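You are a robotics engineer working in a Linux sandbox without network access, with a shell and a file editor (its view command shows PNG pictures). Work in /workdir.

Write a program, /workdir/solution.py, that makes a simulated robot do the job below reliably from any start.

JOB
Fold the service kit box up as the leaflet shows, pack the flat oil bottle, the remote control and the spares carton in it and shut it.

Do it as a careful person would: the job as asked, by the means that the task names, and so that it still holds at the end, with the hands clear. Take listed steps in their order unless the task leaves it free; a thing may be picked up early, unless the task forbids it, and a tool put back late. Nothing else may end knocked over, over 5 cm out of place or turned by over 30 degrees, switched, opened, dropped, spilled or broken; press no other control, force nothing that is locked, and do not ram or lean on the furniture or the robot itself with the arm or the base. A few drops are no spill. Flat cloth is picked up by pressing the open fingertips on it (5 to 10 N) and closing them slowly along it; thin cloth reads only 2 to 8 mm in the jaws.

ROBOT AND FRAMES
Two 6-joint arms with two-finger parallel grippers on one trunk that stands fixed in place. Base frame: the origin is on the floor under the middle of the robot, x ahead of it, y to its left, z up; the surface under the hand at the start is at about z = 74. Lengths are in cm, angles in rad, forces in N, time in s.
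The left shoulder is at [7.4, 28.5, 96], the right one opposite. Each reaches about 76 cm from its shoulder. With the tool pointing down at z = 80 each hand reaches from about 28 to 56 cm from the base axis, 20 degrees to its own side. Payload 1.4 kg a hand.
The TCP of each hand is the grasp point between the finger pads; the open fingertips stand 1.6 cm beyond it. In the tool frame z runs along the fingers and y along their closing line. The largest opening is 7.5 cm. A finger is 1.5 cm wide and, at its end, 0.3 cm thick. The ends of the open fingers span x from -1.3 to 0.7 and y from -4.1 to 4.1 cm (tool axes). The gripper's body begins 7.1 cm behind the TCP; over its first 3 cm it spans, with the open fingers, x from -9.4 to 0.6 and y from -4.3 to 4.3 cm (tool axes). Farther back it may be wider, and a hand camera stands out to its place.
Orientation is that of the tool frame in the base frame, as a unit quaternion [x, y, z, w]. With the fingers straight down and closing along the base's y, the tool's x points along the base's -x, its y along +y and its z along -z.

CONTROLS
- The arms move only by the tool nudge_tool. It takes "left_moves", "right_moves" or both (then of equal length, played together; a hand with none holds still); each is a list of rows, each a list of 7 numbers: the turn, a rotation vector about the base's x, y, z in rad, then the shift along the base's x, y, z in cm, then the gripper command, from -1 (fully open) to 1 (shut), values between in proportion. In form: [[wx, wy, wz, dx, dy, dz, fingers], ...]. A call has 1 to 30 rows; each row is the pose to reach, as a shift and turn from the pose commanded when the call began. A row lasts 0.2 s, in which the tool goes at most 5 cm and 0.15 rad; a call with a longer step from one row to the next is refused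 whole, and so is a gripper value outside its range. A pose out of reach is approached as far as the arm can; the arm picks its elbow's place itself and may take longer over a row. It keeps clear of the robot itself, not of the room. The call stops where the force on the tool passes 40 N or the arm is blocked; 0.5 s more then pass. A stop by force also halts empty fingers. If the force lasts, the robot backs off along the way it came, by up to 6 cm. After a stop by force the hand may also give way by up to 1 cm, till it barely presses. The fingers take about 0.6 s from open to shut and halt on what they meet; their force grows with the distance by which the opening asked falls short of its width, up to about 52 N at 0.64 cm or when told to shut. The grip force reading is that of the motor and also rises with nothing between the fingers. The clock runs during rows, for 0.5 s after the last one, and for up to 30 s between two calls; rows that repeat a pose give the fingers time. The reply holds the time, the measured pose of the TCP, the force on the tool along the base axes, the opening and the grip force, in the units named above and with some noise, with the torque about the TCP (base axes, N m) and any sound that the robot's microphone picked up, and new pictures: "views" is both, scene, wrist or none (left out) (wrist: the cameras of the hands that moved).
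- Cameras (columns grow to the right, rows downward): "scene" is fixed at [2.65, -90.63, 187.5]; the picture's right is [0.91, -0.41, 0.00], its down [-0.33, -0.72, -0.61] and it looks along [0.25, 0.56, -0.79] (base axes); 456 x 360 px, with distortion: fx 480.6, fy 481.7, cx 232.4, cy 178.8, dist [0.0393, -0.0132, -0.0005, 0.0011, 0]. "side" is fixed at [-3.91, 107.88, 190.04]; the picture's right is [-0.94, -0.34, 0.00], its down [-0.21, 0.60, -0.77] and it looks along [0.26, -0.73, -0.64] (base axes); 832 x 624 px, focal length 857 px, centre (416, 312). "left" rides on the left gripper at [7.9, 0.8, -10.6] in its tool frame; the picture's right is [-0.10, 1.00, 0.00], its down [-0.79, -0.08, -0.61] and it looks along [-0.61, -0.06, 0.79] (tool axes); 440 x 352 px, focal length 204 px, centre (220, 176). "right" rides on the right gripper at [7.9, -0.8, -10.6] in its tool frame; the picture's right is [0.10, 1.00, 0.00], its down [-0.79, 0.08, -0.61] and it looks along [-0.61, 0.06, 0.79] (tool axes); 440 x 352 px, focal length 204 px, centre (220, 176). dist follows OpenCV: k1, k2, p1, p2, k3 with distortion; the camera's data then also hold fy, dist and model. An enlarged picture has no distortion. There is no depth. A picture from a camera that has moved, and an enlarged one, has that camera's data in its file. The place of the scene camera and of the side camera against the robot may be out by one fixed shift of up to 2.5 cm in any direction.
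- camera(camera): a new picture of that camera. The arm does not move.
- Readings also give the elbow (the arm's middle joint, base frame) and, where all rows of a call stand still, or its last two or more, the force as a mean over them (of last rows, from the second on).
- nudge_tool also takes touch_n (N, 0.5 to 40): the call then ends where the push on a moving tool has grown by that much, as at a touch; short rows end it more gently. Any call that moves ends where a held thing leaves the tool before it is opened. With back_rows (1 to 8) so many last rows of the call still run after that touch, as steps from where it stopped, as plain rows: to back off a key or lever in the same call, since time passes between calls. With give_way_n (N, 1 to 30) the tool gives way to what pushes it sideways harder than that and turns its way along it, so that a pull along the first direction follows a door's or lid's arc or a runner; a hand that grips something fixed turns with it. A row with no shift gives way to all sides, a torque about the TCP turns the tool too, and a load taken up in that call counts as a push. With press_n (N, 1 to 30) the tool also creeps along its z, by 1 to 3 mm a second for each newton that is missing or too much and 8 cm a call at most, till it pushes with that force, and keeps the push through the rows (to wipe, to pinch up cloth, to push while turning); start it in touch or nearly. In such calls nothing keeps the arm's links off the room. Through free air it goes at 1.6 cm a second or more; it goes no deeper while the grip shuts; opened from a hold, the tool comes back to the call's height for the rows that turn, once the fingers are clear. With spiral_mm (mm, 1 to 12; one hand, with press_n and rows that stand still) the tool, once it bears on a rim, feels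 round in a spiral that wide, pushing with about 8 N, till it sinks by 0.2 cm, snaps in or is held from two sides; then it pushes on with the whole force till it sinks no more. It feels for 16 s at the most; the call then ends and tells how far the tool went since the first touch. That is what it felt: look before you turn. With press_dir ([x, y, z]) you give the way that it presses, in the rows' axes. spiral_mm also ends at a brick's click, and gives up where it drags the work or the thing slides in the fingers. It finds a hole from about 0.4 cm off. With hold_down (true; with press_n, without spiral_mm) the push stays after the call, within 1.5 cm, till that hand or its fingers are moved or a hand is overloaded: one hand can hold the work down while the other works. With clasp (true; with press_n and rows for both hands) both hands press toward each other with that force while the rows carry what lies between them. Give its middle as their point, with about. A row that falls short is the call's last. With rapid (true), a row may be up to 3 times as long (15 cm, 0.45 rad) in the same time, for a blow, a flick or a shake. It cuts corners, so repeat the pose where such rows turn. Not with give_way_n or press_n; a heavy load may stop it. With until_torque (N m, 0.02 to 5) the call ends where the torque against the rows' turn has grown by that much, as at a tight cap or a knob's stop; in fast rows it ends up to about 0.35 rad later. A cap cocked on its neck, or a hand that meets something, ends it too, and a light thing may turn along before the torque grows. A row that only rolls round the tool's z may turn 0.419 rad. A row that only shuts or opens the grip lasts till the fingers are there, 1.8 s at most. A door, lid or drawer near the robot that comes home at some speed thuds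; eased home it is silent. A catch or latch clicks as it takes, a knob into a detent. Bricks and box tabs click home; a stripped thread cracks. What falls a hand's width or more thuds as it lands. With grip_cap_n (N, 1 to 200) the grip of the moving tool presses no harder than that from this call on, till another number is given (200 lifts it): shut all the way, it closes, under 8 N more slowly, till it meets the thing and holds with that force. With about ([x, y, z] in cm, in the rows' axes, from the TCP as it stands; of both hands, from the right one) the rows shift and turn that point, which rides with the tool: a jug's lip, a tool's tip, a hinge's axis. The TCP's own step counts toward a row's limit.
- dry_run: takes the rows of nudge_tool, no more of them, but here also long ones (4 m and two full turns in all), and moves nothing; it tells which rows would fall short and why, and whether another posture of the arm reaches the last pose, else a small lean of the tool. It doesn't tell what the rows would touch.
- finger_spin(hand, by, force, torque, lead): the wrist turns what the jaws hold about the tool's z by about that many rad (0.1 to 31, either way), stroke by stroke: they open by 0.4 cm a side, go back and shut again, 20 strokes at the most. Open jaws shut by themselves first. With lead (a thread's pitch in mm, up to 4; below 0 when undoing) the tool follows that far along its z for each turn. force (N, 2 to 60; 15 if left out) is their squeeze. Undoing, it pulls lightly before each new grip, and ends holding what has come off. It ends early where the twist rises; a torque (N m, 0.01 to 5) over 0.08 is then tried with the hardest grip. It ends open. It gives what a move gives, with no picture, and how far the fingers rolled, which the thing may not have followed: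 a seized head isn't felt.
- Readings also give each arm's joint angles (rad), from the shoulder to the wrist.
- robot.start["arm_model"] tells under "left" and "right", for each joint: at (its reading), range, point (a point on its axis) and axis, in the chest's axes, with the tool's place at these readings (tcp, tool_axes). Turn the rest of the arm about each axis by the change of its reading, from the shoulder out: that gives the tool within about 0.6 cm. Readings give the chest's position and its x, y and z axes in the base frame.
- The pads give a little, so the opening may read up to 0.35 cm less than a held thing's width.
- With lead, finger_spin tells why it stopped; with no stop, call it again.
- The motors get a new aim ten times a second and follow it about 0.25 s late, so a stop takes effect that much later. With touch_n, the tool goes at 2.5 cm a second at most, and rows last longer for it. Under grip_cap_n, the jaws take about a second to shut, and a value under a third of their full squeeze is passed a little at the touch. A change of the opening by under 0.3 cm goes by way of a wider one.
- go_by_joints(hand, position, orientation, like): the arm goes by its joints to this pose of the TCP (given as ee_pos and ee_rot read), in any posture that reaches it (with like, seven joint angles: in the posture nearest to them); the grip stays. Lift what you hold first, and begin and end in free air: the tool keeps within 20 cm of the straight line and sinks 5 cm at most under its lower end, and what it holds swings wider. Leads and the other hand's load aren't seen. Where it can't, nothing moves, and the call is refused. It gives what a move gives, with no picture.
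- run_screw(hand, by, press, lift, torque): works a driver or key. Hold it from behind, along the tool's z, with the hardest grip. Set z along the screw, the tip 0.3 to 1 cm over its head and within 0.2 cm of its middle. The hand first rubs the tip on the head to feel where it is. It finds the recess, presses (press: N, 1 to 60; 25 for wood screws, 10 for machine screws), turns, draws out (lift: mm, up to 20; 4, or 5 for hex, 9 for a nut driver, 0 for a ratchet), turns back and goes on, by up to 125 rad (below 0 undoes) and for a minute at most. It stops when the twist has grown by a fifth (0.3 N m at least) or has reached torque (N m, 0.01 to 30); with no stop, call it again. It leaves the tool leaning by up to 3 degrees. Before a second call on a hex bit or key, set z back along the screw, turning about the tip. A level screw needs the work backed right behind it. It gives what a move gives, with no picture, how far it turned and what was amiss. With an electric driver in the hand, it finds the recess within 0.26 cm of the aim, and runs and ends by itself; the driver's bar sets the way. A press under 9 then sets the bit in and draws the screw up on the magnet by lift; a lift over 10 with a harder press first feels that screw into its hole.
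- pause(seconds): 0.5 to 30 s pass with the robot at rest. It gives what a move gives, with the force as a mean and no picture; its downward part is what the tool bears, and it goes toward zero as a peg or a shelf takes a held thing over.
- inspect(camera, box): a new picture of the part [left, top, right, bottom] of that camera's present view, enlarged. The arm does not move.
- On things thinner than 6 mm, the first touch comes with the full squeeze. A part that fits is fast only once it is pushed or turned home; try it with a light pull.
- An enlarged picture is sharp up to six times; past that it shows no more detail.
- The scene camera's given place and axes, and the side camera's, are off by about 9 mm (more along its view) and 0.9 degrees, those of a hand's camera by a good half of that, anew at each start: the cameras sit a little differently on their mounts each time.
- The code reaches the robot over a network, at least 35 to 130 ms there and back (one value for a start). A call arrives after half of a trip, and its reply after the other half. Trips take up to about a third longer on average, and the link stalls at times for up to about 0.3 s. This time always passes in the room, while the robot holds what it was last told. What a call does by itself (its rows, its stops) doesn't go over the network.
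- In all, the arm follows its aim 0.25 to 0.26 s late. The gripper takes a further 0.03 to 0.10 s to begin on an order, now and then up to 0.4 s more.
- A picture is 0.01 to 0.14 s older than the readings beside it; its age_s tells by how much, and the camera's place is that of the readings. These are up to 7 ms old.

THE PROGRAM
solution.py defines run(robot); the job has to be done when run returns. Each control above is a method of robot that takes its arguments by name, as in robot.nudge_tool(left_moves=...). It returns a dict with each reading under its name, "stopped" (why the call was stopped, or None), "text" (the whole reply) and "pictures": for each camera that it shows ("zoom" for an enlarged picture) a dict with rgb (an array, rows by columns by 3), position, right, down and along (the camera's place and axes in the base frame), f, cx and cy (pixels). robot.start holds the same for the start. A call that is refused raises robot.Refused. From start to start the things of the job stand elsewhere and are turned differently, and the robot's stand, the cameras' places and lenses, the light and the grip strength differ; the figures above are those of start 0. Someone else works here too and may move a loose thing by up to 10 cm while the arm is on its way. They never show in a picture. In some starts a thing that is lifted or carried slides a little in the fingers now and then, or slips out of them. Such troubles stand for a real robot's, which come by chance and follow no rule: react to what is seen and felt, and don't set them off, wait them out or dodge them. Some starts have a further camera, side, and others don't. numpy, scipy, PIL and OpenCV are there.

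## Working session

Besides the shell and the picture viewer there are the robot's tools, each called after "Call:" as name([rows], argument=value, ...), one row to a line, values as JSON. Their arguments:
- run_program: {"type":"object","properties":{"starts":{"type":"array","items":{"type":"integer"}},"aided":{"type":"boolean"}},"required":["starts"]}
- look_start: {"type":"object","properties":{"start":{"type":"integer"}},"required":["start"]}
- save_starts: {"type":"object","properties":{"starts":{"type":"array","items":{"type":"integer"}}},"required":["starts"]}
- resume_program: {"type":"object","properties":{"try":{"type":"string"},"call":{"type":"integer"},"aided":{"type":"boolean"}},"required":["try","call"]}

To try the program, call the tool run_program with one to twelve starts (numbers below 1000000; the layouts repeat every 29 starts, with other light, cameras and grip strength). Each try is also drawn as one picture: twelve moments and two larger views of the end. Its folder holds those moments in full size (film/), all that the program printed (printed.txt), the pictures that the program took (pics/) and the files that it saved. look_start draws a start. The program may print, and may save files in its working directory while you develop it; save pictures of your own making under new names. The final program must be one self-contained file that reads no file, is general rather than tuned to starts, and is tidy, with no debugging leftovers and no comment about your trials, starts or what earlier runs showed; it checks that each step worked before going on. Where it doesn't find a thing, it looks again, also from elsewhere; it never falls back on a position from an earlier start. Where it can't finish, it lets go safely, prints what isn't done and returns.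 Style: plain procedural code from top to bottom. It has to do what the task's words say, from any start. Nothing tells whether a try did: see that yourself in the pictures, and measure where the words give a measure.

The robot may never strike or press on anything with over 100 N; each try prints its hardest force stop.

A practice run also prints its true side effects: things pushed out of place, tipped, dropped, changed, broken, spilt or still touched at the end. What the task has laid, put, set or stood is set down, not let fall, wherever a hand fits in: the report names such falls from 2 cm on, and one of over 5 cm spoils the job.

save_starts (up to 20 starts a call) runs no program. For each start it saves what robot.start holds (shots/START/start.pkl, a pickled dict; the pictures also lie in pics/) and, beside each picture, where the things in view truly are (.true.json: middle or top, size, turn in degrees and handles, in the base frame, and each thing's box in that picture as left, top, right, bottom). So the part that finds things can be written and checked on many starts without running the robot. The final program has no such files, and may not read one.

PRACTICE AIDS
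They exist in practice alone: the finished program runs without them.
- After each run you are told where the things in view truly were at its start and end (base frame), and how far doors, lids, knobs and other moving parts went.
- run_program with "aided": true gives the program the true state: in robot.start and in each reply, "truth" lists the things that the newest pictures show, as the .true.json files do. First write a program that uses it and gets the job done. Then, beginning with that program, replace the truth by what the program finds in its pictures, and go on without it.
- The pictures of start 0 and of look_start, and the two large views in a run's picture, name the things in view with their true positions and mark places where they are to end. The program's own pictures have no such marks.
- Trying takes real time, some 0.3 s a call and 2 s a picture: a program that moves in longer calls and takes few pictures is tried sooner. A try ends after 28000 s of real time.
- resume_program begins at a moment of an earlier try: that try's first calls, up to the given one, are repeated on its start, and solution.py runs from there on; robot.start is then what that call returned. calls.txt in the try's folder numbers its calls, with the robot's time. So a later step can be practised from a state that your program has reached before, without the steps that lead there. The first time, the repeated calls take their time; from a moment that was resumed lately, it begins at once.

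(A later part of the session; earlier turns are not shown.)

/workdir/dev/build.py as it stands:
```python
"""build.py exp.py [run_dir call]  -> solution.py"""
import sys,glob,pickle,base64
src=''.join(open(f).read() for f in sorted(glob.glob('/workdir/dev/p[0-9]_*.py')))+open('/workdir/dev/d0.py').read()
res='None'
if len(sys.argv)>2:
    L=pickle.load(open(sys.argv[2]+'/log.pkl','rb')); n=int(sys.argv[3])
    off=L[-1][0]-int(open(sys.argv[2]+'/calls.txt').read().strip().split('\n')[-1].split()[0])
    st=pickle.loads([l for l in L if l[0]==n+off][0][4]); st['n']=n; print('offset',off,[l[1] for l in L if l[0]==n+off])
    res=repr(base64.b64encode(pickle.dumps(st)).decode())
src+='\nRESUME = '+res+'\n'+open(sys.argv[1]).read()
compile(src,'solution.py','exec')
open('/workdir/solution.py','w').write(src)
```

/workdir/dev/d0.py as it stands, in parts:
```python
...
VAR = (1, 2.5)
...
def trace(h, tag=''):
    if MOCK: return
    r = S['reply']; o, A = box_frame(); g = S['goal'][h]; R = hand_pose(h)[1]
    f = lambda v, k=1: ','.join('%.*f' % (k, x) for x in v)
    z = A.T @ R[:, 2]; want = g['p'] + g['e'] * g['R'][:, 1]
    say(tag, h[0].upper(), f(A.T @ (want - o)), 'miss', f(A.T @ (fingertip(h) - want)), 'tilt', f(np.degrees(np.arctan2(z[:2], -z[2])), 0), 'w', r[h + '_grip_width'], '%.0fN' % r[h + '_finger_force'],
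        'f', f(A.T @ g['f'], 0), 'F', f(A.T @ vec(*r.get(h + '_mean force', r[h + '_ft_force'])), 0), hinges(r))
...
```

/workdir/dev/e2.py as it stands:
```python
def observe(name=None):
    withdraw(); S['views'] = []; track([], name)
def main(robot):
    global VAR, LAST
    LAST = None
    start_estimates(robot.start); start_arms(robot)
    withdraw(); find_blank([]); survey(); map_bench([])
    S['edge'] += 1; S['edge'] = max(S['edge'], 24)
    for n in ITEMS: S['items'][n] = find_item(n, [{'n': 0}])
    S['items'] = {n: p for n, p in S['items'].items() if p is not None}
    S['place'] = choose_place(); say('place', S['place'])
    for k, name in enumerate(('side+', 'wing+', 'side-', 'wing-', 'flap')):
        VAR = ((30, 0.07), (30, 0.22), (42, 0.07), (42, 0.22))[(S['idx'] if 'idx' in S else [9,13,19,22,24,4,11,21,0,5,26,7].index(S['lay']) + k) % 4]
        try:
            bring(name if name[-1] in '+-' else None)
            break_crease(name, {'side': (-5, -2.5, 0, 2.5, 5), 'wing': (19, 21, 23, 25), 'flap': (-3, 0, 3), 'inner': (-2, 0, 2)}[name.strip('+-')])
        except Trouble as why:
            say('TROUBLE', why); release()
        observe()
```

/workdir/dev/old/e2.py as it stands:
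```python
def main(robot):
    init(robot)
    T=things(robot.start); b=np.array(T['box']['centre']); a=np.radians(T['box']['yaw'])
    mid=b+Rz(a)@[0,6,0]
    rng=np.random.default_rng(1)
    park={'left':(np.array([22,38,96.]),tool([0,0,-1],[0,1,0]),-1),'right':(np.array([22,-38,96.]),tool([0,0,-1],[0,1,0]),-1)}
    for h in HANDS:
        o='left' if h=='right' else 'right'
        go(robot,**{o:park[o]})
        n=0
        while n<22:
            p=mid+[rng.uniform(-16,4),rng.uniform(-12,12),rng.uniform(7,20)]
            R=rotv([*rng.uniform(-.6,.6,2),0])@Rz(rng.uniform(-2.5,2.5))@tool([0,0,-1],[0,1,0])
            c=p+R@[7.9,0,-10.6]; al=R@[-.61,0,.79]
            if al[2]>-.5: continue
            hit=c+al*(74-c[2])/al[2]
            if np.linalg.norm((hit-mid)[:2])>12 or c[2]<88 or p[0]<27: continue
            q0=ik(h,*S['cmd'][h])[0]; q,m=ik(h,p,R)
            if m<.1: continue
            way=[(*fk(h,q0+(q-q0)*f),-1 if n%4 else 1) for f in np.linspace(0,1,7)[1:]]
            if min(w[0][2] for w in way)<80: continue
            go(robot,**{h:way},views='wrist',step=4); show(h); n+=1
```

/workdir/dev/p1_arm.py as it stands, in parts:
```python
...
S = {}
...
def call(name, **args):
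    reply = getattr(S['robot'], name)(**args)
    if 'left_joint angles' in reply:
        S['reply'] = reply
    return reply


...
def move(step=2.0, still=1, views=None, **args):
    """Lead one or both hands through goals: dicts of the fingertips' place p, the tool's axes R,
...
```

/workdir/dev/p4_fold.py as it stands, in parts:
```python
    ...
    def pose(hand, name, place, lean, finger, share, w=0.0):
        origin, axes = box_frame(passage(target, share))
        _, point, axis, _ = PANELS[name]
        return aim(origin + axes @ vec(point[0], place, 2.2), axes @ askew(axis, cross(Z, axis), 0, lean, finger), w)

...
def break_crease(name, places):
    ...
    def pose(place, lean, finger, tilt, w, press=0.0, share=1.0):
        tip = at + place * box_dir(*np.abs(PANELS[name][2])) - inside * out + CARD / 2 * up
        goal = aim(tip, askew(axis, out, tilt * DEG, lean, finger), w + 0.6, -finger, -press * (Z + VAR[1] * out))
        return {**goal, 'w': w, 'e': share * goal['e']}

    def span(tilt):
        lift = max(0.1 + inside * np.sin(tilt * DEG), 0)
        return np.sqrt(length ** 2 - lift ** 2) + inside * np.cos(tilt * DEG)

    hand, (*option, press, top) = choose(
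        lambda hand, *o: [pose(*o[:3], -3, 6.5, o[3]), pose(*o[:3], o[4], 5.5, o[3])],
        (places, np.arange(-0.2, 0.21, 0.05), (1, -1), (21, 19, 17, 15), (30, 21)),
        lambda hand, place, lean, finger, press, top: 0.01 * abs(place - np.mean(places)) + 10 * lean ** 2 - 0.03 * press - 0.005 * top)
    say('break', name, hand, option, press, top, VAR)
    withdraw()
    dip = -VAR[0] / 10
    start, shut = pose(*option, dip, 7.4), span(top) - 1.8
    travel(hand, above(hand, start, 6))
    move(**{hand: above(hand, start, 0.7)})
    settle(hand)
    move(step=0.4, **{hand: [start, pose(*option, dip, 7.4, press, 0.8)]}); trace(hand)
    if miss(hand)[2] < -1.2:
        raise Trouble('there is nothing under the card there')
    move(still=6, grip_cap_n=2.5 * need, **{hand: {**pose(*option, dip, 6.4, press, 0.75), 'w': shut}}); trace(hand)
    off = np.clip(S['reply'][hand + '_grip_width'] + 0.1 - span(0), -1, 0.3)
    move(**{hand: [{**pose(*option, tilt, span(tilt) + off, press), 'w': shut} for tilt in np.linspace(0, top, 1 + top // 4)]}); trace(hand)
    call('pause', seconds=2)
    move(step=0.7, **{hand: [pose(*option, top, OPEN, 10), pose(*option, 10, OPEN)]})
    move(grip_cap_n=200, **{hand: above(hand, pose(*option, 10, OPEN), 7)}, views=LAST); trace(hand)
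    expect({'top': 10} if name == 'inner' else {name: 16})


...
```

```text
truly, at the start (base frame, cm): service kit box middle [44.8, -10.8, 74.1], turned -5.0 degrees; flat oil bottle middle [35.2, -37.0, 75.0], turned 23.0 degrees; service kit box inside top [44.8, -10.6, 74.3], turned -5.0 degrees; remote control middle [65.1, -43.8, 74.8], turned -157.0 degrees; spares carton middle [34.3, 33.0, 75.0], turned 34.0 degrees; service kit box left front ear middle [31.3, -20.3, 74.1], turned to -0.0 degrees (shut 90.0, open 0.0); service kit box left back ear middle [33.3, 0.9, 74.1], turned to 0.0 degrees (shut 90.0, open 0.0); service kit box left lid wing middle [35.3, 11.1, 74.1], turned to 0.0 degrees (shut 90.0, open 0.0); service kit box inner wall middle [43.3, -26.7, 74.1], turned to -0.0 degrees (shut 90.0, open 0.0); service kit box wall top middle [43.5, -24.1, 74.1], turned to -0.0 degrees (shut 90.0, open 0.0); service kit box front wall middle [43.8, -21.3, 74.1], turned to -0.0 degrees (shut 90.0, open 0.0); service kit box left side middle [32.3, -9.6, 74.1], turned to 0.0 degrees (shut 90.0, open 0.0); service kit box back wall middle [45.8, -0.3, 74.1], turned to -0.0 degrees (shut 90.0, open 0.0); service kit box lid middle [46.7, 9.7, 74.1], turned to 0.0 degrees (shut 90.0, open 0.0); service kit box lid flap middle [47.6, 19.3, 74.1], turned to 0.0 degrees (shut 90.0, open 0.0); service kit box right front ear middle [56.3, -22.7, 74.1], turned to -0.0 degrees (shut 90.0, open 0.0)
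truly, at the end (base frame, cm): service kit box middle [38.6, -9.9, 74.2], turned -1.0 degrees; flat oil bottle middle [35.2, -37.0, 75.0], turned 23.0 degrees; service kit box inside top [38.6, -9.8, 74.3], turned -1.0 degrees; remote control middle [65.1, -43.8, 74.8], turned -157.0 degrees; spares carton middle [34.3, 33.0, 75.0], turned 34.0 degrees; service kit box inner wall middle [38.2, -25.9, 74.2], turned to -0.0 degrees (shut 90.0, open 0.0); service kit box wall top middle [38.2, -23.2, 74.2], turned to -0.0 degrees (shut 90.0, open 0.0); service kit box lid flap middle [39.3, 20.1, 74.9], turned to 22.9 degrees (shut 90.0, open 0.0); service kit box left front ear middle [25.9, -20.3, 75.0], turned to -0.0 degrees (shut 90.0, open 0.0); service kit box front wall middle [38.3, -20.5, 74.2], turned to 0.0 degrees (shut 90.0, open 0.0); red lead middle [36.0, 46.7, 74.3]; service kit box left lid wing middle [27.7, 11.3, 74.9], turned to 24.2 degrees (shut 90.0, open 0.0); service kit box lid middle [39.1, 10.7, 74.1], turned to 0.0 degrees (shut 90.0, open 0.0); service kit box right front ear middle [50.8, -21.0, 74.5], turned to 0.0 degrees (shut 90.0, open 0.0); service kit box left side middle [26.2, -9.6, 75.0], turned to 21.3 degrees (shut 90.0, open 0.0); red plug middle [33.6, 57.3, 74.6], turned 0.0 degrees
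truly, parts that move: service kit box left front ear turns from 90 (shut) to 0 (open) degrees: -0 at the start, -0 to -0 on the way, -0 at the end; service kit box left back ear turns from 90 (shut) to 0 (open) degrees: 0 at the start, 0 to 0.1 on the way, 0.1 at the end; service kit box left lid wing turns from 90 (shut) to 0 (open) degrees: 0 at the start, 0 to 52.4 on the way, 24.2 at the end; service kit box inner wall turns from 90 (shut) to 0 (open) degrees: -0 at the start, -0 to -0 on the way, -0 at the end; service kit box wall top turns from 90 (shut) to 0 (open) degrees: -0 at the start, -0 to -0 on the way, -0 at the end; service kit box front wall turns from 90 (shut) to 0 (open) degrees: -0 at the start, -0 to 0.1 on the way, 0 at the end; service kit box left side turns from 90 (shut) to 0 (open) degrees: 0 at the start, 0 to 46.1 on the way, 21.3 at the end; service kit box back wall turns from 90 (shut) to 0 (open) degrees: -0 at the start, -0.2 to 0.1 on the way, -0 at the end

start 26: the program ran to its end; ended at 237 s after 109 calls; force stops 0; side effects: none; picture: runs/061_start26/film.png
truly, at the start (base frame, cm): service kit box middle [52.7, 5.4, 74.1], turned 33.0 degrees; flat oil bottle middle [48.0, -24.1, 75.0], turned 152.0 degrees; service kit box inside top [52.6, 5.6, 74.3], turned 33.0 degrees; remote control middle [60.8, -22.4, 74.8], turned 107.0 degrees; spares carton middle [71.5, 45.0, 75.0], turned 120.0 degrees; service kit box left lid wing middle [31.7, 16.7, 74.1], turned to 0.0 degrees (shut 90.0, open 0.0); service kit box lid middle [41.5, 22.7, 74.1], turned to -0.0 degrees (shut 90.0, open 0.0); service kit box lid flap middle [36.3, 30.8, 74.1], turned to 0.0 degrees (shut 90.0, open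 0.0); service kit box left back ear middle [36.5, 7.4, 74.1], turned to 0.0 degrees (shut 90.0, open 0.0); service kit box back wall middle [47.0, 14.3, 74.1], turned to -0.0 degrees (shut 90.0, open 0.0); service kit box right lid wing middle [51.0, 29.3, 74.1], turned to 0.0 degrees (shut 90.0, open 0.0); service kit box left side middle [42.2, -1.4, 74.1], turned to 0.0 degrees (shut 90.0, open 0.0); service kit box right back ear middle [57.5, 21.1, 74.1], turned to 0.0 degrees (shut 90.0, open 0.0); iron flywheel middle [55.5, -74.5, 75.2], turned -65.0 degrees; service kit box right side middle [63.3, 12.3, 74.1], turned to 0.0 degrees (shut 90.0, open 0.0); service kit box left front ear middle [48.1, -10.4, 74.1], turned to -0.0 degrees (shut 90.0, open 0.0)
truly, at the end (base frame, cm): service kit box middle [41.8, -6.5, 74.2], turned 2.0 degrees; flat oil bottle middle [48.2, -30.3, 75.0], turned 176.0 degrees; service kit box inside top [41.8, -6.3, 74.3], turned 2.0 degrees; remote control middle [60.8, -22.4, 74.8], turned 107.0 degrees; spares carton middle [71.5, 45.0, 75.0], turned 120.0 degrees; service kit box left front ear middle [29.7, -17.7, 74.8], turned to 0.8 degrees (shut 90.0, open 0.0); service kit box lid flap middle [40.7, 23.6, 74.9], turned to 23.9 degrees (shut 90.0, open 0.0); service kit box inner wall middle [42.3, -22.5, 74.2], turned to -0.0 degrees (shut 90.0, open 0.0); service kit box left lid wing middle [29.7, 14.0, 75.0], turned to 25.8 degrees (shut 90.0, open 0.0); service kit box wall top middle [42.2, -19.8, 74.2], turned to 0.0 degrees (shut 90.0, open 0.0); service kit box front wall middle [42.1, -17.1, 74.2], turned to 0.0 degrees (shut 90.0, open 0.0); service kit box lid middle [41.0, 14.1, 74.1], turned to 0.0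 degrees (shut 90.0, open 0.0); service kit box left side middle [29.3, -6.9, 74.7], turned to 14.0 degrees (shut 90.0, open 0.0); service kit box left back ear middle [28.9, 3.6, 74.7], turned to 0.1 degrees (shut 90.0, open 0.0); red lead middle [41.0, 56.7, 74.3]; service kit box right front ear middle [54.7, -16.8, 74.3], turned to 0.1 degrees (shut 90.0, open 0.0)
truly, parts that move: service kit box left lid wing turns from 90 (shut) to 0 (open) degrees: 0 at the start, 0 to 53.1 on the way, 25.8 at the end; service kit box lid turns from 90 (shut) to 0 (open) degrees: -0 at the start, -0.1 to 0.1 on the way, 0 at the end; service kit box lid flap turns from 90 (shut) to 0 (open) degrees: 0 at the start, 0 to 53.3 on the way, 23.9 at the end; service kit box left back ear turns from 90 (shut) to 0 (open) degrees: 0 at the start, 0 to 0.1 on the way, 0.1 at the end; service kit box back wall turns from 90 (shut) to 0 (open) degrees: -0 at the start, -0.2 to 0.1 on the way, -0 at the end; service kit box right lid wing turns from 90 (shut) to 0 (open) degrees: 0 at the start, 0 to 11.9 on the way, 11.9 at the end; service kit box left side turns from 90 (shut) to 0 (open) degrees: 0 at the start, -6.8 to 34.5 on the way, 14 at the end; service kit box right back ear turns from 90 (shut) to 0 (open) degrees: 0 at the start, 0 to 0.3 on the way, 0.2 at the end

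start 7: the program ran to its end; ended at 186 s after 82 calls; force stops 1, the hardest at 40 N; side effects: none; picture: runs/061_start7/film.png
truly, at the start (base frame, cm): service kit box middle [41.3, -7.9, 74.1], turned -10.0 degrees; flat oil bottle middle [42.3, -39.9, 75.0], turned 101.0 degrees; service kit box inside top [41.3, -7.7, 74.3], turned -10.0 degrees; remote control middle [30.0, -34.9, 74.8], turned -107.0 degrees; spares carton middle [30.3, 27.5, 75.0], turned -177.0 degrees; service kit box left back ear middle [30.9, 4.7, 74.1], turned to 0.0 degrees (shut 90.0, open 0.0); service kit box inner wall middle [38.4, -23.6, 74.1], turned to -0.0 degrees (shut 90.0, open 0.0); service kit box wall top middle [38.9, -21.0, 74.1], turned to -0.0 degrees (shut 90.0, open 0.0); service kit box front wall middle [39.4, -18.3, 74.1], turned to -0.0 degrees (shut 90.0, open 0.0); service kit box left side middle [28.9, -5.6, 74.1], turned to 0.0 degrees (shut 90.0, open 0.0); service kit box left front ear middle [27.0, -16.2, 74.1], turned to -0.0 degrees (shut 90.0, open 0.0); service kit box left lid wing middle [33.7, 14.8, 74.1], turned to 0.0 degrees (shut 90.0, open 0.0); service kit box back wall middle [43.2, 2.5, 74.1], turned to -0.0 degrees (shut 90.0, open 0.0); service kit box right front ear middle [51.7, -20.7, 74.1], turned to -0.0 degrees (shut 90.0, open 0.0); service kit box lid middle [45.0, 12.4, 74.1], turned to 0.0 degrees (shut 90.0, open 0.0); service kit box right side middle [53.7, -10.1, 74.1], turned to 0.0 degrees (shut 90.0, open 0.0)
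truly, at the end (base frame, cm): service kit box middle [38.0, -9.8, 74.2], turned -5.0 degrees; flat oil bottle middle [42.3, -39.9, 75.0], turned 101.0 degrees; service kit box inside top [38.0, -9.6, 74.3], turned -5.0 degrees; remote control middle [30.0, -34.9, 74.8], turned -107.0 degrees; spares carton middle [30.3, 27.5, 75.0], turned -177.0 degrees; service kit box inner wall middle [36.6, -25.7, 74.2], turned to 0.0 degrees (shut 90.0, open 0.0); service kit box lid flap middle [40.6, 20.2, 74.9], turned to 22.1 degrees (shut 90.0, open 0.0); service kit box wall top middle [36.8, -23.0, 74.2], turned to 0.0 degrees (shut 90.0, open 0.0); service kit box left front ear middle [24.7, -19.4, 75.0], turned to 0.0 degrees (shut 90.0, open 0.0); red lead middle [31.0, 46.7, 74.3]; service kit box front wall middle [37.1, -20.3, 74.2], turned to 0.0 degrees (shut 90.0, open 0.0); service kit box left lid wing middle [28.3, 12.1, 74.3], turned to 5.9 degrees (shut 90.0, open 0.0); service kit box lid middle [39.8, 10.8, 74.1], turned to 0.0 degrees (shut 90.0, open 0.0); service kit box right front ear middle [49.6, -21.6, 74.2], turned to 0.0 degrees (shut 90.0, open 0.0); service kit box left side middle [25.6, -8.7, 75.0], turned to 19.7 degrees (shut 90.0, open 0.0); red plug middle [28.6, 57.3, 74.6], turned 0.0 degrees
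truly, parts that move: service kit box left back ear turns from 90 (shut) to 0 (open) degrees: 0 at the start, 0 to 0.2 on the way, 0.2 at the end; service kit box inner wall turns from 90 (shut) to 0 (open) degrees: -0 at the start, -0 to -0 on the way, 0 at the end; service kit box wall top turns from 90 (shut) to 0 (open) degrees: -0 at the start, -0 to -0 on the way, 0 at the end; service kit box front wall turns from 90 (shut) to 0 (open) degrees: -0 at the start, -0 to 0.1 on the way, 0 at the end; service kit box left side turns from 90 (shut) to 0 (open) degrees: 0 at the start, 0 to 43.5 on the way, 19.7 at the end; service kit box left front ear turns from 90 (shut) to 0 (open) degrees: -0 at the start, -0 to -0 on the way, 0 at the end; service kit box left lid wing turns from 90 (shut) to 0 (open) degrees: 0 at the start, 0 to 5.9 on the way, 5.9 at the end; service kit box back wall turns from 90 (shut) to 0 (open) degrees: -0 at the start, -0.2 to 0.1 on the way, -0 at the end
```

```bash
cd /workdir; python3 tmp/brk.py 061 | sed -e 's/-0\.0/0/g' | cut -c1-135
```

```text
runs/061_start21 [39] break side+ right (-5, 0, -1) 17 21 (42, 0.22) short
0  flap   r (0,0,-1)2130        v30/0.07 z0.1 m -0.2,0.2,0.1 t -1,-2 F0,2,22 | 6.27/15:. 4.9/0:21 -> . 
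24 flap   l (0,0,1)2130         v30/0.07 z0.1 m 0.3,0.2,0 t 1,-2 F-2,2,22 | 6.49/15:. 5.27/7:51 -> 23 
9  flap   l (0,0,1)2130         v30/0.07 z0.1 m 0.3,0.5,0.1 t 1,-1 F-1,1,23 | 6.58/14:. 5.34/7:52 -> 24 
13 flap   l (0,0,1)2130         v30/0.22 z0.1 m 0.5,0.1,0 t 1,-2 F-1,4,22 | 6.41/15:. 5.16/8:52 -> 24 
4  flap   l (0,0,1)2130         v30/0.22 z0.2 m 0.3,0.1,0.1 t 1,-2 F-0,4,22 | 6.59/15:. 5.44/8:54 -> 24 
5  flap   l (0,0,1)2130         v30/0.22 z0.2 m -0.1,0.2,0.1 t -0,-2 F-1,4,23 | 6.47/14:. 5.35/8:51 -> 23 
11 flap   l (0,0,1)2130         v42/0.07 z1.4 m -0.4,2.2,0.9 t -0,4 F-0,-1,33 | 4.2/0:. 4.08/0:0 -> . 
19 flap   r (0,0,-1)2130        v42/0.07 z0.1 m -0.2,0.5,0.0 t -0,-2 F1,1,23 | 6.42/15:. 5.09/6:49 -> 22 
26 flap   l (0,0,1)2130         v42/0.07 z0.5 m 0.1,0.4,0.3 t 0,-2 F-2,1,25 | 6.48/15:. 5.36/8:53 -> 24 
21 flap   l (0,0,1)2130         v42/0.22 z0.1 m 0.0,0.3,0.0 t 0,-2 F-2,4,23 | 6.46/14:. 5.34/8:52 -> 23 
22 flap   r (0,0,-1)2130        v42/0.22 z0.0 m -0.7,0.3,0 t -2,-2 F-0,4,22 | 6.78/15:. 5.59/7:52 -> 24 
7  flap   l (0,0,1)2130         v42/0.22 z0.1 m 0.7,0.4,0.0 t 2,-2 F0,4,22 | 6.32/12:. 4.88/8:47 -> 22 
0  side+  l (0,0,-1)2130        v30/0.07 z0.1 m -0.1,0.1,0.1 t -4,-0 F6,-1,23 | 6.35/10:. 5.51/4:43 -> 18 STOP
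24 side+  r (-5,0,-1)2121       v30/0.07 z1.0 m 0.7,-0.4,0.4 t -1,-2 F-5,-3,22 | 4.69/0:. 4.58/0:. -> . 
9  side+  r (-2.5,0,-1)1921     v30/0.07 z0.3 m 0.2,0.2,0.1 t -2,0 F2,1,19 | 6.38/9:. 6.0/8:32 -> 13 
13 side+  r (-5,0,-1)1721       v30/0.22 z0.4 m 0.2,0.1,0.3 t -2,1 F5,1,18 | 6.15/13:. 5.92/8:30 -> 11 
4  side+  r (-5,0,-1)1721       v30/0.22 z0.2 m 0.2,0.2,0.0 t -2,0 F5,1,17 | 5.8/14:. 5.51/8:30 -> 11 
5  side+  r (-2.5,0,-1)1521     v30/0.22 z0.3 m 0.2,0.5,0.2 t -2,1 F4,1,14 | 5.72/14:. 4.63/0:8 -> . 
11 side+  r (0,0,-1)2121        v42/0.07 z0.7 m 0.6,0.1,0.5 t -2,-1 F0,-0,22 | 5.92/7:. 4.8/0:. -> . 
19 side+  l (0,0,-1)2130        v42/0.07 z0.3 m 0.2,0.0,0.2 t -4,-1 F5,1,17 | 6.23/7:. 4.48/0:17 -> . 
26 side+  r (-5,0,1)1521        v42/0.07 z0.2 m 0.5,-0.1,-0.1 t -3,-1 F2,-0,14 | 5.08/10:. 4.68/0:4 -> . 
22 side+  l (0,0,-1)2130        v42/0.22 z0.3 m -0.1,0.0,0.2 t -5,-0 F7,-0,23 | 6.37/15:1 5.81/8:48 -> 22 
7  side+  r (-2.5,05,-1)1721    v42/0.22 z0.6 m 0.6,0.3,0.4 t -3,-2 F2,-1,17 | 5.7/10:. 4.76/0:. -> . 
11 side-  r (0,0,1)2130         v30/0.07 z0.6 m -0.3,0.6,0.4 t 2,1 F-3,0,18 | 6.36/9:. 4.56/0:2 -> . 
19 side-  l (-2.5,0,1)1921      v30/0.07 z0.3 m -0.1,0.1,0.1 t 2,0 F-3,1,19 | 6.12/13:. 4.9/0:6 -> . 
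26 side-  r (0,0,1)2121         v30/0.07 z0.2 m -0.1,0.0,0.1 t 3,-1 F-5,-0,22 | 6.48/15:. 6.2/8:34 -> 14 
21 side-  r (0,0,1)2121         v30/0.22 z0.2 m 0.2,0.3,0.2 t 4,-0 F-7,1,22 | 6.66/14:2 6.11/10:36 -> 15 
22 side-  l (0,0,1)1721         v30/0.22 z0.3 m -0.2,0.4,0.1 t 2,0 F-2,-0,16 | 6.14/10:. 5.93/8:31 -> 12 
7  side-  r (0,0,1)2130         v30/0.22 z0.4 m 0.0,0.1,0.3 t 4,-1 F-11,-0,25 | 6.6/7:. 6.04/8:44 -> 20 
0  side-  l (-2.5,0,1)1921      v42/0.07 z0.4 m -0.5,0.2,0.2 t 3,-0 F-0,-1,19 | 5.78/12:. 4.75/0:8 -> . 
24 side-  r (0,0,1)2130         v42/0.07 z0.3 m -0.1,0.0,0.1 t 4,-0 F-5,-1,23 | 6.42/15:. 4.43/0:19 -> . STOP
9  side-  r (0,0,1)2130         v42/0.07 z0.4 m -0.4,0.2,0.3 t 2,0 F-4,-1,27 | 5.98/14:. 4.62/0:16 -> . STOP
13 side-  r (-2.5,0,1)2130      v42/0.22 z0.3 m 0.0,0.1,0.3 t 5,-0 F-8,1,25 | 6.35/12:1 5.71/9:48 -> 22 
4  side-  r (-2.5,0,1)2130      v42/0.22 z0.3 m 0.1,0.0,0.2 t 5,-1 F-8,0,24 | 6.34/15:1 5.36/4:42 -> 20 
5  side-  r (0,0,1)2130         v42/0.22 z0.3 m 0.1,0.0,0.2 t 4,-0 F-6,0,23 | 6.37/10:. 5.76/7:46 -> 21 
21 wing+  l (21,0,1)1921        v30/0.07 z0.1 m 0.2,-0.2,0.0 t -2,0 F1,-0,18 | 6.24/14:. 4.77/0:5 -> . 
22 wing+  r (21,0,1)2130        v30/0.07 z0.2 m 0.1,-0.4,0.1 t -3,-0 F3,-1,23 | 5.97/16:. 4.48/0:20 -> . 
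7  wing+  l (21,0.05,1)1921        v30/0.07 z0.2 m 0.4,-0.6,0 t -2,2 F2,-1,18 | 5.76/12:. 4.62/0:. -> . 
0  wing+  r (21,0,1)2130        v30/0.22 z0.2 m 0,-0.4,0.1 t -4,-0 F10,-1,23 | 6.8/16:. 4.14/0:1 -> . 
24 wing+  l (23,0,1)1521        v30/0.22 z0.3 m 0.1,-0.2,0.1 t -2,-0 F5,-1,15 | 5.81/9:1 4.58/0:0 -> . 
9  wing+  l (21,0,1)1521        v30/0.22 z0.3 m 0.2,-0.2,0.1 t -2,-0 F4,-1,15 | 6.04/13:. 4.48/0:5 -> . 
13 wing+  l (21,0,1)1921        v42/0.07 z0.4 m 0.7,-0.2,0.0 t -2,-0 F1,-0,18 | 5.51/13:. 5.08/8:35 -> 15 
4  wing+  l (23,0.05,1)1921        v42/0.07 z0.3 m 0.7,-0.3,0.1 t -2,3 F1,-0,19 | 5.36/10:. 4.61/0:. -> . 
5  wing+  l (23,0,1)1921        v42/0.07 z0.5 m 0.5,-0.1,0.2 t -3,-0 F-1,1,19 | 5.54/11:. 4.59/0:1 -> . 
11 wing+  l (21,0,1)1521        v42/0.22 z0.2 m 0.5,-0.2,-0.1 t -3,1 F3,-0,15 | 5.08/13:. 4.8/7:32 -> 13 
19 wing+  r (21,0,1)2130        v42/0.22 z0.2 m -0.1,-0.1,0.1 t -5,0 F7,-0,23 | 6.08/16:. 4.9/2:50 -> 24 
26 wing+  l (21,0,1)1521        v42/0.22 z0.7 m 0.5,-0.2,0.4 t -3,-0 F2,0,16 | 5.64/14:. 4.6/0:12 -> . 
13 wing-  l (21,0,-1)2130       v30/0.07 z0.1 m -0.1,-0.2,0.1 t 2,-0 F-4,-1,23 | 6.47/11:. 4.67/0:19 -> . 
4  wing-  l (25,0,-1)2130       v30/0.07 z0.1 m 0.2,-0.2,0.1 t 3,0 F-5,-1,24 | 6.19/16:1 5.11/5:52 -> 23 
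5  wing-  l (21,0,-1)2130       v30/0.07 z0.1 m 0.1,-0.2,0.1 t 4,-0 F-6,-0,24 | 6.49/13:1 5.21/6:52 -> 24 
11 wing-  l (21,0,-1)2130       v30/0.22 z0.2 m -0.3,-0.3,0.1 t 2,-1 F-7,-1,23 | 6.84/13:. 5.84/8:57 -> 26 STOP
19 wing-  r (21,05,-1)1721      v30/0.22 z0.3 m -0.1,-0.4,0.1 t 2,2 F-4,-1,17 | 6.23/15:. 4.64/0:1 -> . 
26 wing-  l (23,0,-1)2130       v30/0.22 z0.2 m -0.1,-0.1,0.2 t 3,1 F-10,-0,26 | 6.08/8:. 5.36/8:53 -> 26 
21 wing-  l (25,0,-1)2130       v42/0.07 z0.2 m 0.1,0,0.1 t 4,1 F-5,-1,23 | 6.18/15:1 4.93/6:52 -> 24 
22 wing-  r (23,0,-1)1921       v42/0.07 z0.3 m -0.7,-0.3,-0.1 t 2,-0 F-2,-1,17 | 5.43/10:. 4.5/0:12 -> . 
7  wing-  l (21,0,-1)2130       v42/0.07 z0.3 m -0.4,-0.2,0.2 t 3,-1 F-3,-1,26 | 6.04/16:. 4.16/0:6 -> . STOP
0  wing-  r (21,05,-1)1530      v42/0.22 z0.5 m -0.8,-0.5,0.2 t 3,2 F-3,-0,14 | 4.86/9:. 4.26/0:. -> . 
24 wing-  l (23,0,-1)2130       v42/0.22 z0.0 m -0.4,0.1,-0.1 t 4,1 F-10,0,23 | 6.86/10:. 4.18/0:. -> . 
9  wing-  l (21,0,-1)2130       v42/0.22 z0.6 m -0.3,-0.5,0.2 t 3,-1 F-6,-1,26 | 6.14/11:. 5.28/8:52 -> 25 
```

```bash
cd /workdir; python3 - <<'E'
p='dev/p4_fold.py'; s=open(p).read()
a=s.index("    move(still=6, grip_cap_n=2.5 * need"); b=s.index("    call('pause', seconds=2)\n")
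s=s[:a]+"""    if VAR[0] == 1:
        move(still=6, grip_cap_n=10, **{hand: {**pose(*option, dip, 6.4, press, 0.9), 'w': shut}}); trace(hand)
        off = np.clip(S['reply'][hand + '_grip_width'] + 0.1 - span(0), -1, 0.3)
        move(**{hand: [{**pose(*option, tilt, span(tilt) + off, press), 'w': shut} for tilt in np.r_[-2.5, -2, -1, np.linspace(0, top, 1 + top // 3)]]}); trace(hand)
    else:
        for width in (6.25, 5.9, 5.55):
            move(still=2, **{hand: pose(*option, dip, width, press, 0.9)})
            if S['reply'][hand + '_finger_force'] > 4:
                break
        trace(hand)
        move(**{hand: [pose(*option, tilt, width + span(tilt) - span(0) - np.interp(tilt, (-3, 10, top), (0.05, 0.35, 0.6)), press)
                       for tilt in np.r_[-2, np.linspace(0, top, 1 + top // 4)]]}); trace(hand)
"""+s[b:]
s=s.replace("dip = -VAR[0] / 10\n","dip = -3.6\n")
s=s.replace("[pose(*o[:3], -3, 6.5, o[3]), pose(*o[:3], o[4], 5.5, o[3])]","[pose(*o[:3], -3.6, 7.4, o[3]), pose(*o[:3], o[4], 6, o[3])]")
s=s.replace("(21, 19, 17, 15), (30, 21))","(19, 17, 15), (30, 21))")
open(p,'w').write(s)
p='dev/e2.py'; s=open(p).read()
s=s.replace("((30, 0.07), (30, 0.22), (42, 0.07), (42, 0.22))","((1, 0.33), (2, 0.22), (1, 0.33), (2, 0.22))").replace("[9,13,19,22,24,4,11,21,0,5,26,7]","[9,13,19,22,8,4,3,21,1,5,26,7]")
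open(p,'w').write(s)
E
python3 dev/build.py dev/e2.py; for s in 21 26; do OMP_NUM_THREADS=1 python3 dev/mock.py $s | grep -E "TROUB|Error|END"; done
```

```text
[74] END 161.9
[76] END 164.1
```

Call:
run_program(starts=[9,13,19,22,8,4,3,21,1,5,26,7], aided=true)

```text
start 9: the program ran to its end; ended at 189 s after 81 calls; force stops 0; side effects: none; picture: runs/062_start9/film.png
truly, at the start (base frame, cm): service kit box middle [41.1, -7.5, 74.1], turned -7.0 degrees; flat oil bottle middle [39.0, -33.7, 75.0], turned -113.0 degrees; service kit box inside top [41.1, -7.4, 74.3], turned -7.0 degrees; remote control middle [55.6, -32.0, 74.8], turned 30.0 degrees; spares carton middle [44.3, 31.9, 75.0], turned 162.0 degrees; service kit box left back ear middle [29.8, 4.4, 74.1], turned to 0.0 degrees (shut 90.0, open 0.0); service kit box inner wall middle [39.2, -23.4, 74.1], turned to -0.0 degrees (shut 90.0, open 0.0); service kit box wall top middle [39.5, -20.7, 74.1], turned to -0.0 degrees (shut 90.0, open 0.0); service kit box left side middle [28.6, -6.1, 74.1], turned to 0.0 degrees (shut 90.0, open 0.0); service kit box front wall middle [39.8, -18.0, 74.1], turned to -0.0 degrees (shut 90.0, open 0.0); service kit box left lid wing middle [32.0, 14.6, 74.1], turned to 0.0 degrees (shut 90.0, open 0.0); service kit box left front ear middle [27.4, -16.8, 74.1], turned to -0.0 degrees (shut 90.0, open 0.0); service kit box back wall middle [42.3, 3.0, 74.1], turned to -0.0 degrees (shut 90.0, open 0.0); service kit box right front ear middle [52.3, -19.6, 74.1], turned to -0.0 degrees (shut 90.0, open 0.0); service kit box lid middle [43.4, 13.0, 74.1], turned to 0.0 degrees (shut 90.0, open 0.0); service kit box right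 side middle [53.5, -9.0, 74.1], turned to 0.0 degrees (shut 90.0, open 0.0)
truly, at the end (base frame, cm): service kit box middle [38.0, -7.0, 74.2], turned -4.0 degrees; flat oil bottle middle [39.0, -33.7, 75.0], turned -113.0 degrees; service kit box inside top [38.1, -6.8, 74.3], turned -4.0 degrees; remote control middle [55.6, -32.0, 74.8], turned 30.0 degrees; spares carton middle [44.3, 31.9, 75.0], turned 162.0 degrees; service kit box lid flap middle [40.1, 23.0, 75.1], turned to 27.3 degrees (shut 90.0, open 0.0); service kit box inner wall middle [37.0, -22.9, 74.2], turned to -0.0 degrees (shut 90.0, open 0.0); service kit box wall top middle [37.1, -20.3, 74.2], turned to -0.0 degrees (shut 90.0, open 0.0); service kit box left lid wing middle [28.0, 14.7, 74.5], turned to 10.8 degrees (shut 90.0, open 0.0); red lead middle [26.0, 46.7, 74.3]; service kit box left front ear middle [24.9, -16.8, 75.0], turned to 0.1 degrees (shut 90.0, open 0.0); service kit box front wall middle [37.3, -17.5, 74.2], turned to 0.1 degrees (shut 90.0, open 0.0); service kit box lid middle [39.4, 13.6, 74.1], turned to 0.1 degrees (shut 90.0, open 0.0); service kit box right front ear middle [49.8, -18.5, 74.4], turned to -0.0 degrees (shut 90.0, open 0.0); brown lead middle [35.0, 56.2, 74.3]; service kit box left back ear middle [26.4, 4.4, 75.0], turned to 0.0 degrees (shut 90.0, open 0.0)
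truly, parts that move: service kit box left back ear turns from 90 (shut) to 0 (open) degrees: 0 at the start, 0 to 0.1 on the way, 0 at the end; service kit box inner wall turns from 90 (shut) to 0 (open) degrees: -0 at the start, -0 to -0 on the way, -0 at the end; service kit box wall top turns from 90 (shut) to 0 (open) degrees: -0 at the start, -0 to -0 on the way, -0 at the end; service kit box left side turns from 90 (shut) to 0 (open) degrees: 0 at the start, 0 to 43.5 on the way, 19.8 at the end; service kit box front wall turns from 90 (shut) to 0 (open) degrees: -0 at the start, -0 to 0.1 on the way, 0.1 at the end; service kit box left lid wing turns from 90 (shut) to 0 (open) degrees: 0 at the start, 0 to 10.8 on the way, 10.8 at the end; service kit box left front ear turns from 90 (shut) to 0 (open) degrees: -0 at the start, -0 to 0.1 on the way, 0.1 at the end; service kit box back wall turns from 90 (shut) to 0 (open) degrees: -0 at the start, -0.5 to 0.1 on the way, -0.2 at the end

start 13: the program ran to its end; ended at 220 s after 99 calls; force stops 1, the hardest at 40 N; side effects: none; picture: runs/062_start13/film.png
truly, at the start (base frame, cm): service kit box middle [41.3, -12.5, 74.1], turned 5.0 degrees; flat oil bottle middle [47.3, -35.9, 75.0], turned -123.0 degrees; service kit box inside top [41.3, -12.3, 74.3], turned 5.0 degrees; remote control middle [70.9, -25.4, 74.8], turned 51.0 degrees; spares carton middle [64.3, 30.0, 75.0], turned -40.0 degrees; service kit box left lid wing middle [28.0, 7.4, 74.1], turned to 0.0 degrees (shut 90.0, open 0.0); service kit box lid middle [39.5, 8.1, 74.1], turned to 0.0 degrees (shut 90.0, open 0.0); service kit box lid flap middle [38.6, 17.7, 74.1], turned to 0.0 degrees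 (shut 90.0, open 0.0); service kit box left back ear middle [27.9, -3.1, 74.1], turned to 0.0 degrees (shut 90.0, open 0.0); service kit box back wall middle [40.4, -1.9, 74.1], turned to -0.0 degrees (shut 90.0, open 0.0); service kit box left side middle [28.8, -13.6, 74.1], turned to 0.0 degrees (shut 90.0, open 0.0); service kit box right lid wing middle [51.0, 9.4, 74.1], turned to 0.0 degrees (shut 90.0, open 0.0); service kit box left front ear middle [29.8, -24.3, 74.1], turned to -0.0 degrees (shut 90.0, open 0.0); service kit box right back ear middle [52.9, -0.9, 74.1], turned to 0.0 degrees (shut 90.0, open 0.0); service kit box front wall middle [42.3, -23.0, 74.1], turned to -0.0 degrees (shut 90.0, open 0.0); service kit box wall top middle [42.5, -25.7, 74.1], turned to -0.0 degrees (shut 90.0, open 0.0)
truly, at the end (base frame, cm): service kit box middle [40.9, -7.3, 74.2], turned 1.0 degrees; flat oil bottle middle [47.3, -35.9, 75.0], turned -123.0 degrees; service kit box inside top [40.9, -7.2, 74.3], turned 1.0 degrees; remote control middle [70.9, -25.4, 74.8], turned 51.0 degrees; spares carton middle [64.3, 30.0, 75.0], turned -40.0 degrees; service kit box lid flap middle [40.5, 22.9, 74.2], turned to 0.2 degrees (shut 90.0, open 0.0); service kit box left front ear middle [28.5, -18.2, 74.5], turned to 0.1 degrees (shut 90.0, open 0.0); service kit box inner wall middle [41.1, -23.3, 74.2], turned to 0.0 degrees (shut 90.0, open 0.0); service kit box wall top middle [41.1, -20.6, 74.2], turned to 0.0 degrees (shut 90.0, open 0.0); red lead middle [36.0, 46.7, 74.3]; service kit box left lid wing middle [29.1, 13.5, 74.2], turned to 0.5 degrees (shut 90.0, open 0.0); service kit box front wall middle [41.0, -17.9, 74.2], turned to 0.1 degrees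 (shut 90.0, open 0.0); service kit box lid middle [40.6, 13.3, 74.1], turned to 0.1 degrees (shut 90.0, open 0.0); service kit box left side middle [28.3, -7.5, 74.5], turned to 9.4 degrees (shut 90.0, open 0.0); red plug middle [33.6, 57.3, 74.6], turned 0.0 degrees; service kit box left back ear middle [28.2, 3.0, 74.6], turned to 0.1 degrees (shut 90.0, open 0.0)
truly, parts that move: service kit box left lid wing turns from 90 (shut) to 0 (open) degrees: 0 at the start, 0 to 0.5 on the way, 0.5 at the end; service kit box lid turns from 90 (shut) to 0 (open) degrees: 0 at the start, -0.1 to 0.2 on the way, 0.1 at the end; service kit box lid flap turns from 90 (shut) to 0 (open) degrees: 0 at the start, 0 to 0.4 on the way, 0.2 at the end; service kit box left back ear turns from 90 (shut) to 0 (open) degrees: 0 at the start, 0 to 0.2 on the way, 0.1 at the end; service kit box back wall turns from 90 (shut) to 0 (open) degrees: -0 at the start, -0.2 to 0.1 on the way, -0.1 at the end; service kit box left side turns from 90 (shut) to 0 (open) degrees: 0 at the start, 0 to 9.4 on the way, 9.4 at the end; service kit box right lid wing turns from 90 (shut) to 0 (open) degrees: 0 at the start, 0 to 0.5 on the way, 0.5 at the end; service kit box left front ear turns from 90 (shut) to 0 (open) degrees: -0 at the start, -0 to 0.1 on the way, 0.1 at the end

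start 19: the program ran to its end; ended at 192 s after 80 calls; force stops 0; side effects: none; picture: runs/062_start19/film.png
truly, at the start (base frame, cm): service kit box middle [38.1, 8.0, 74.1], turned 169.0 degrees; flat oil bottle middle [37.4, -36.7, 75.0], turned -6.0 degrees; service kit box inside top [38.0, 7.8, 74.3], turned 169.0 degrees; remote control middle [53.7, -28.5, 74.8], turned -50.0 degrees; spares carton middle [51.4, 33.3, 75.0], turned -1.0 degrees; service kit box right side middle [25.7, 10.4, 74.1], turned to 0.0 degrees (shut 90.0, open 0.0); service kit box lid middle [34.2, -12.3, 74.1], turned to 0.0 degrees (shut 90.0, open 0.0); service kit box lid flap middle [32.4, -21.7, 74.1], turned to 0.0 degrees (shut 90.0, open 0.0); service kit box right lid wing middle [22.8, -10.4, 74.1], turned to 0.0 degrees (shut 90.0, open 0.0); service kit box right front ear middle [27.8, 20.9, 74.1], turned to -0.0 degrees (shut 90.0, open 0.0); service kit box front wall middle [40.1, 18.4, 74.1], turned to -0.0 degrees (shut 90.0, open 0.0); service kit box right back ear middle [23.8, 0.0, 74.1], turned to 0.0 degrees (shut 90.0, open 0.0); service kit box back wall middle [36.1, -2.4, 74.1], turned to -0.0 degrees (shut 90.0, open 0.0); service kit box wall top middle [40.6, 21.1, 74.1], turned to -0.0 degrees (shut 90.0, open 0.0); service kit box inner wall middle [41.1, 23.7, 74.1], turned to 0.0 degrees (shut 90.0, open 0.0); service kit box left lid wing middle [45.5, -14.7, 74.1], turned to 0.0 degrees (shut 90.0, open 0.0)
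truly, at the end (base frame, cm): service kit box middle [37.7, 8.7, 74.2], turned 175.0 degrees; flat oil bottle middle [37.4, -36.7, 75.0], turned -6.0 degrees; service kit box inside top [37.7, 8.6, 74.3], turned 175.0 degrees; remote control middle [53.7, -28.5, 74.8], turned -50.0 degrees; spares carton middle [51.4, 33.3, 75.0], turned -1.0 degrees; service kit box lid flap middle [35.2, -21.4, 74.4], turned to 6.9 degrees (shut 90.0, open 0.0); red lead middle [31.0, 46.7, 74.3]; service kit box inner wall middle [39.1, 24.7, 74.2], turned to -0.0 degrees (shut 90.0, open 0.0); service kit box right front ear middle [26.3, 20.5, 75.1], turned to 0.0 degrees (shut 90.0, open 0.0); service kit box wall top middle [38.9, 22.0, 74.2], turned to -0.0 degrees (shut 90.0, open 0.0); service kit box front wall middle [38.6, 19.3, 74.2], turned to 0.1 degrees (shut 90.0, open 0.0); service kit box right lid wing middle [24.6, -11.2, 74.9], turned to 24.4 degrees (shut 90.0, open 0.0); service kit box lid middle [36.0, -11.8, 74.1], turned to 0.0 degrees (shut 90.0, open 0.0); red plug middle [33.4, 57.3, 74.6], turned 0.0 degrees; red plug middle [28.6, 57.3, 74.6], turned 0.0 degrees; brown lead middle [40.0, 56.2, 74.3]
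truly, parts that move: service kit box right side turns from 90 (shut) to 0 (open) degrees: 0 at the start, 0 to 49.4 on the way, 23.4 at the end; service kit box lid turns from 90 (shut) to 0 (open) degrees: 0 at the start, -0.1 to 0.3 on the way, 0 at the end; service kit box lid flap turns from 90 (shut) to 0 (open) degrees: 0 at the start, 0 to 6.9 on the way, 6.9 at the end; service kit box right lid wing turns from 90 (shut) to 0 (open) degrees: 0 at the start, 0 to 50.7 on the way, 24.4 at the end; service kit box right front ear turns from 90 (shut) to 0 (open) degrees: -0 at the start, -0 to -0 on the way, 0 at the end; service kit box front wall turns from 90 (shut) to 0 (open) degrees: -0 at the start, -0 to 0.1 on the way, 0.1 at the end; service kit box right back ear turns from 90 (shut) to 0 (open) degrees: 0 at the start, 0 to 0.1 on the way, 0 at the end; service kit box back wall turns from 90 (shut) to 0 (open) degrees: -0 at the start, -0.4 to 0.1 on the way, -0 at the end

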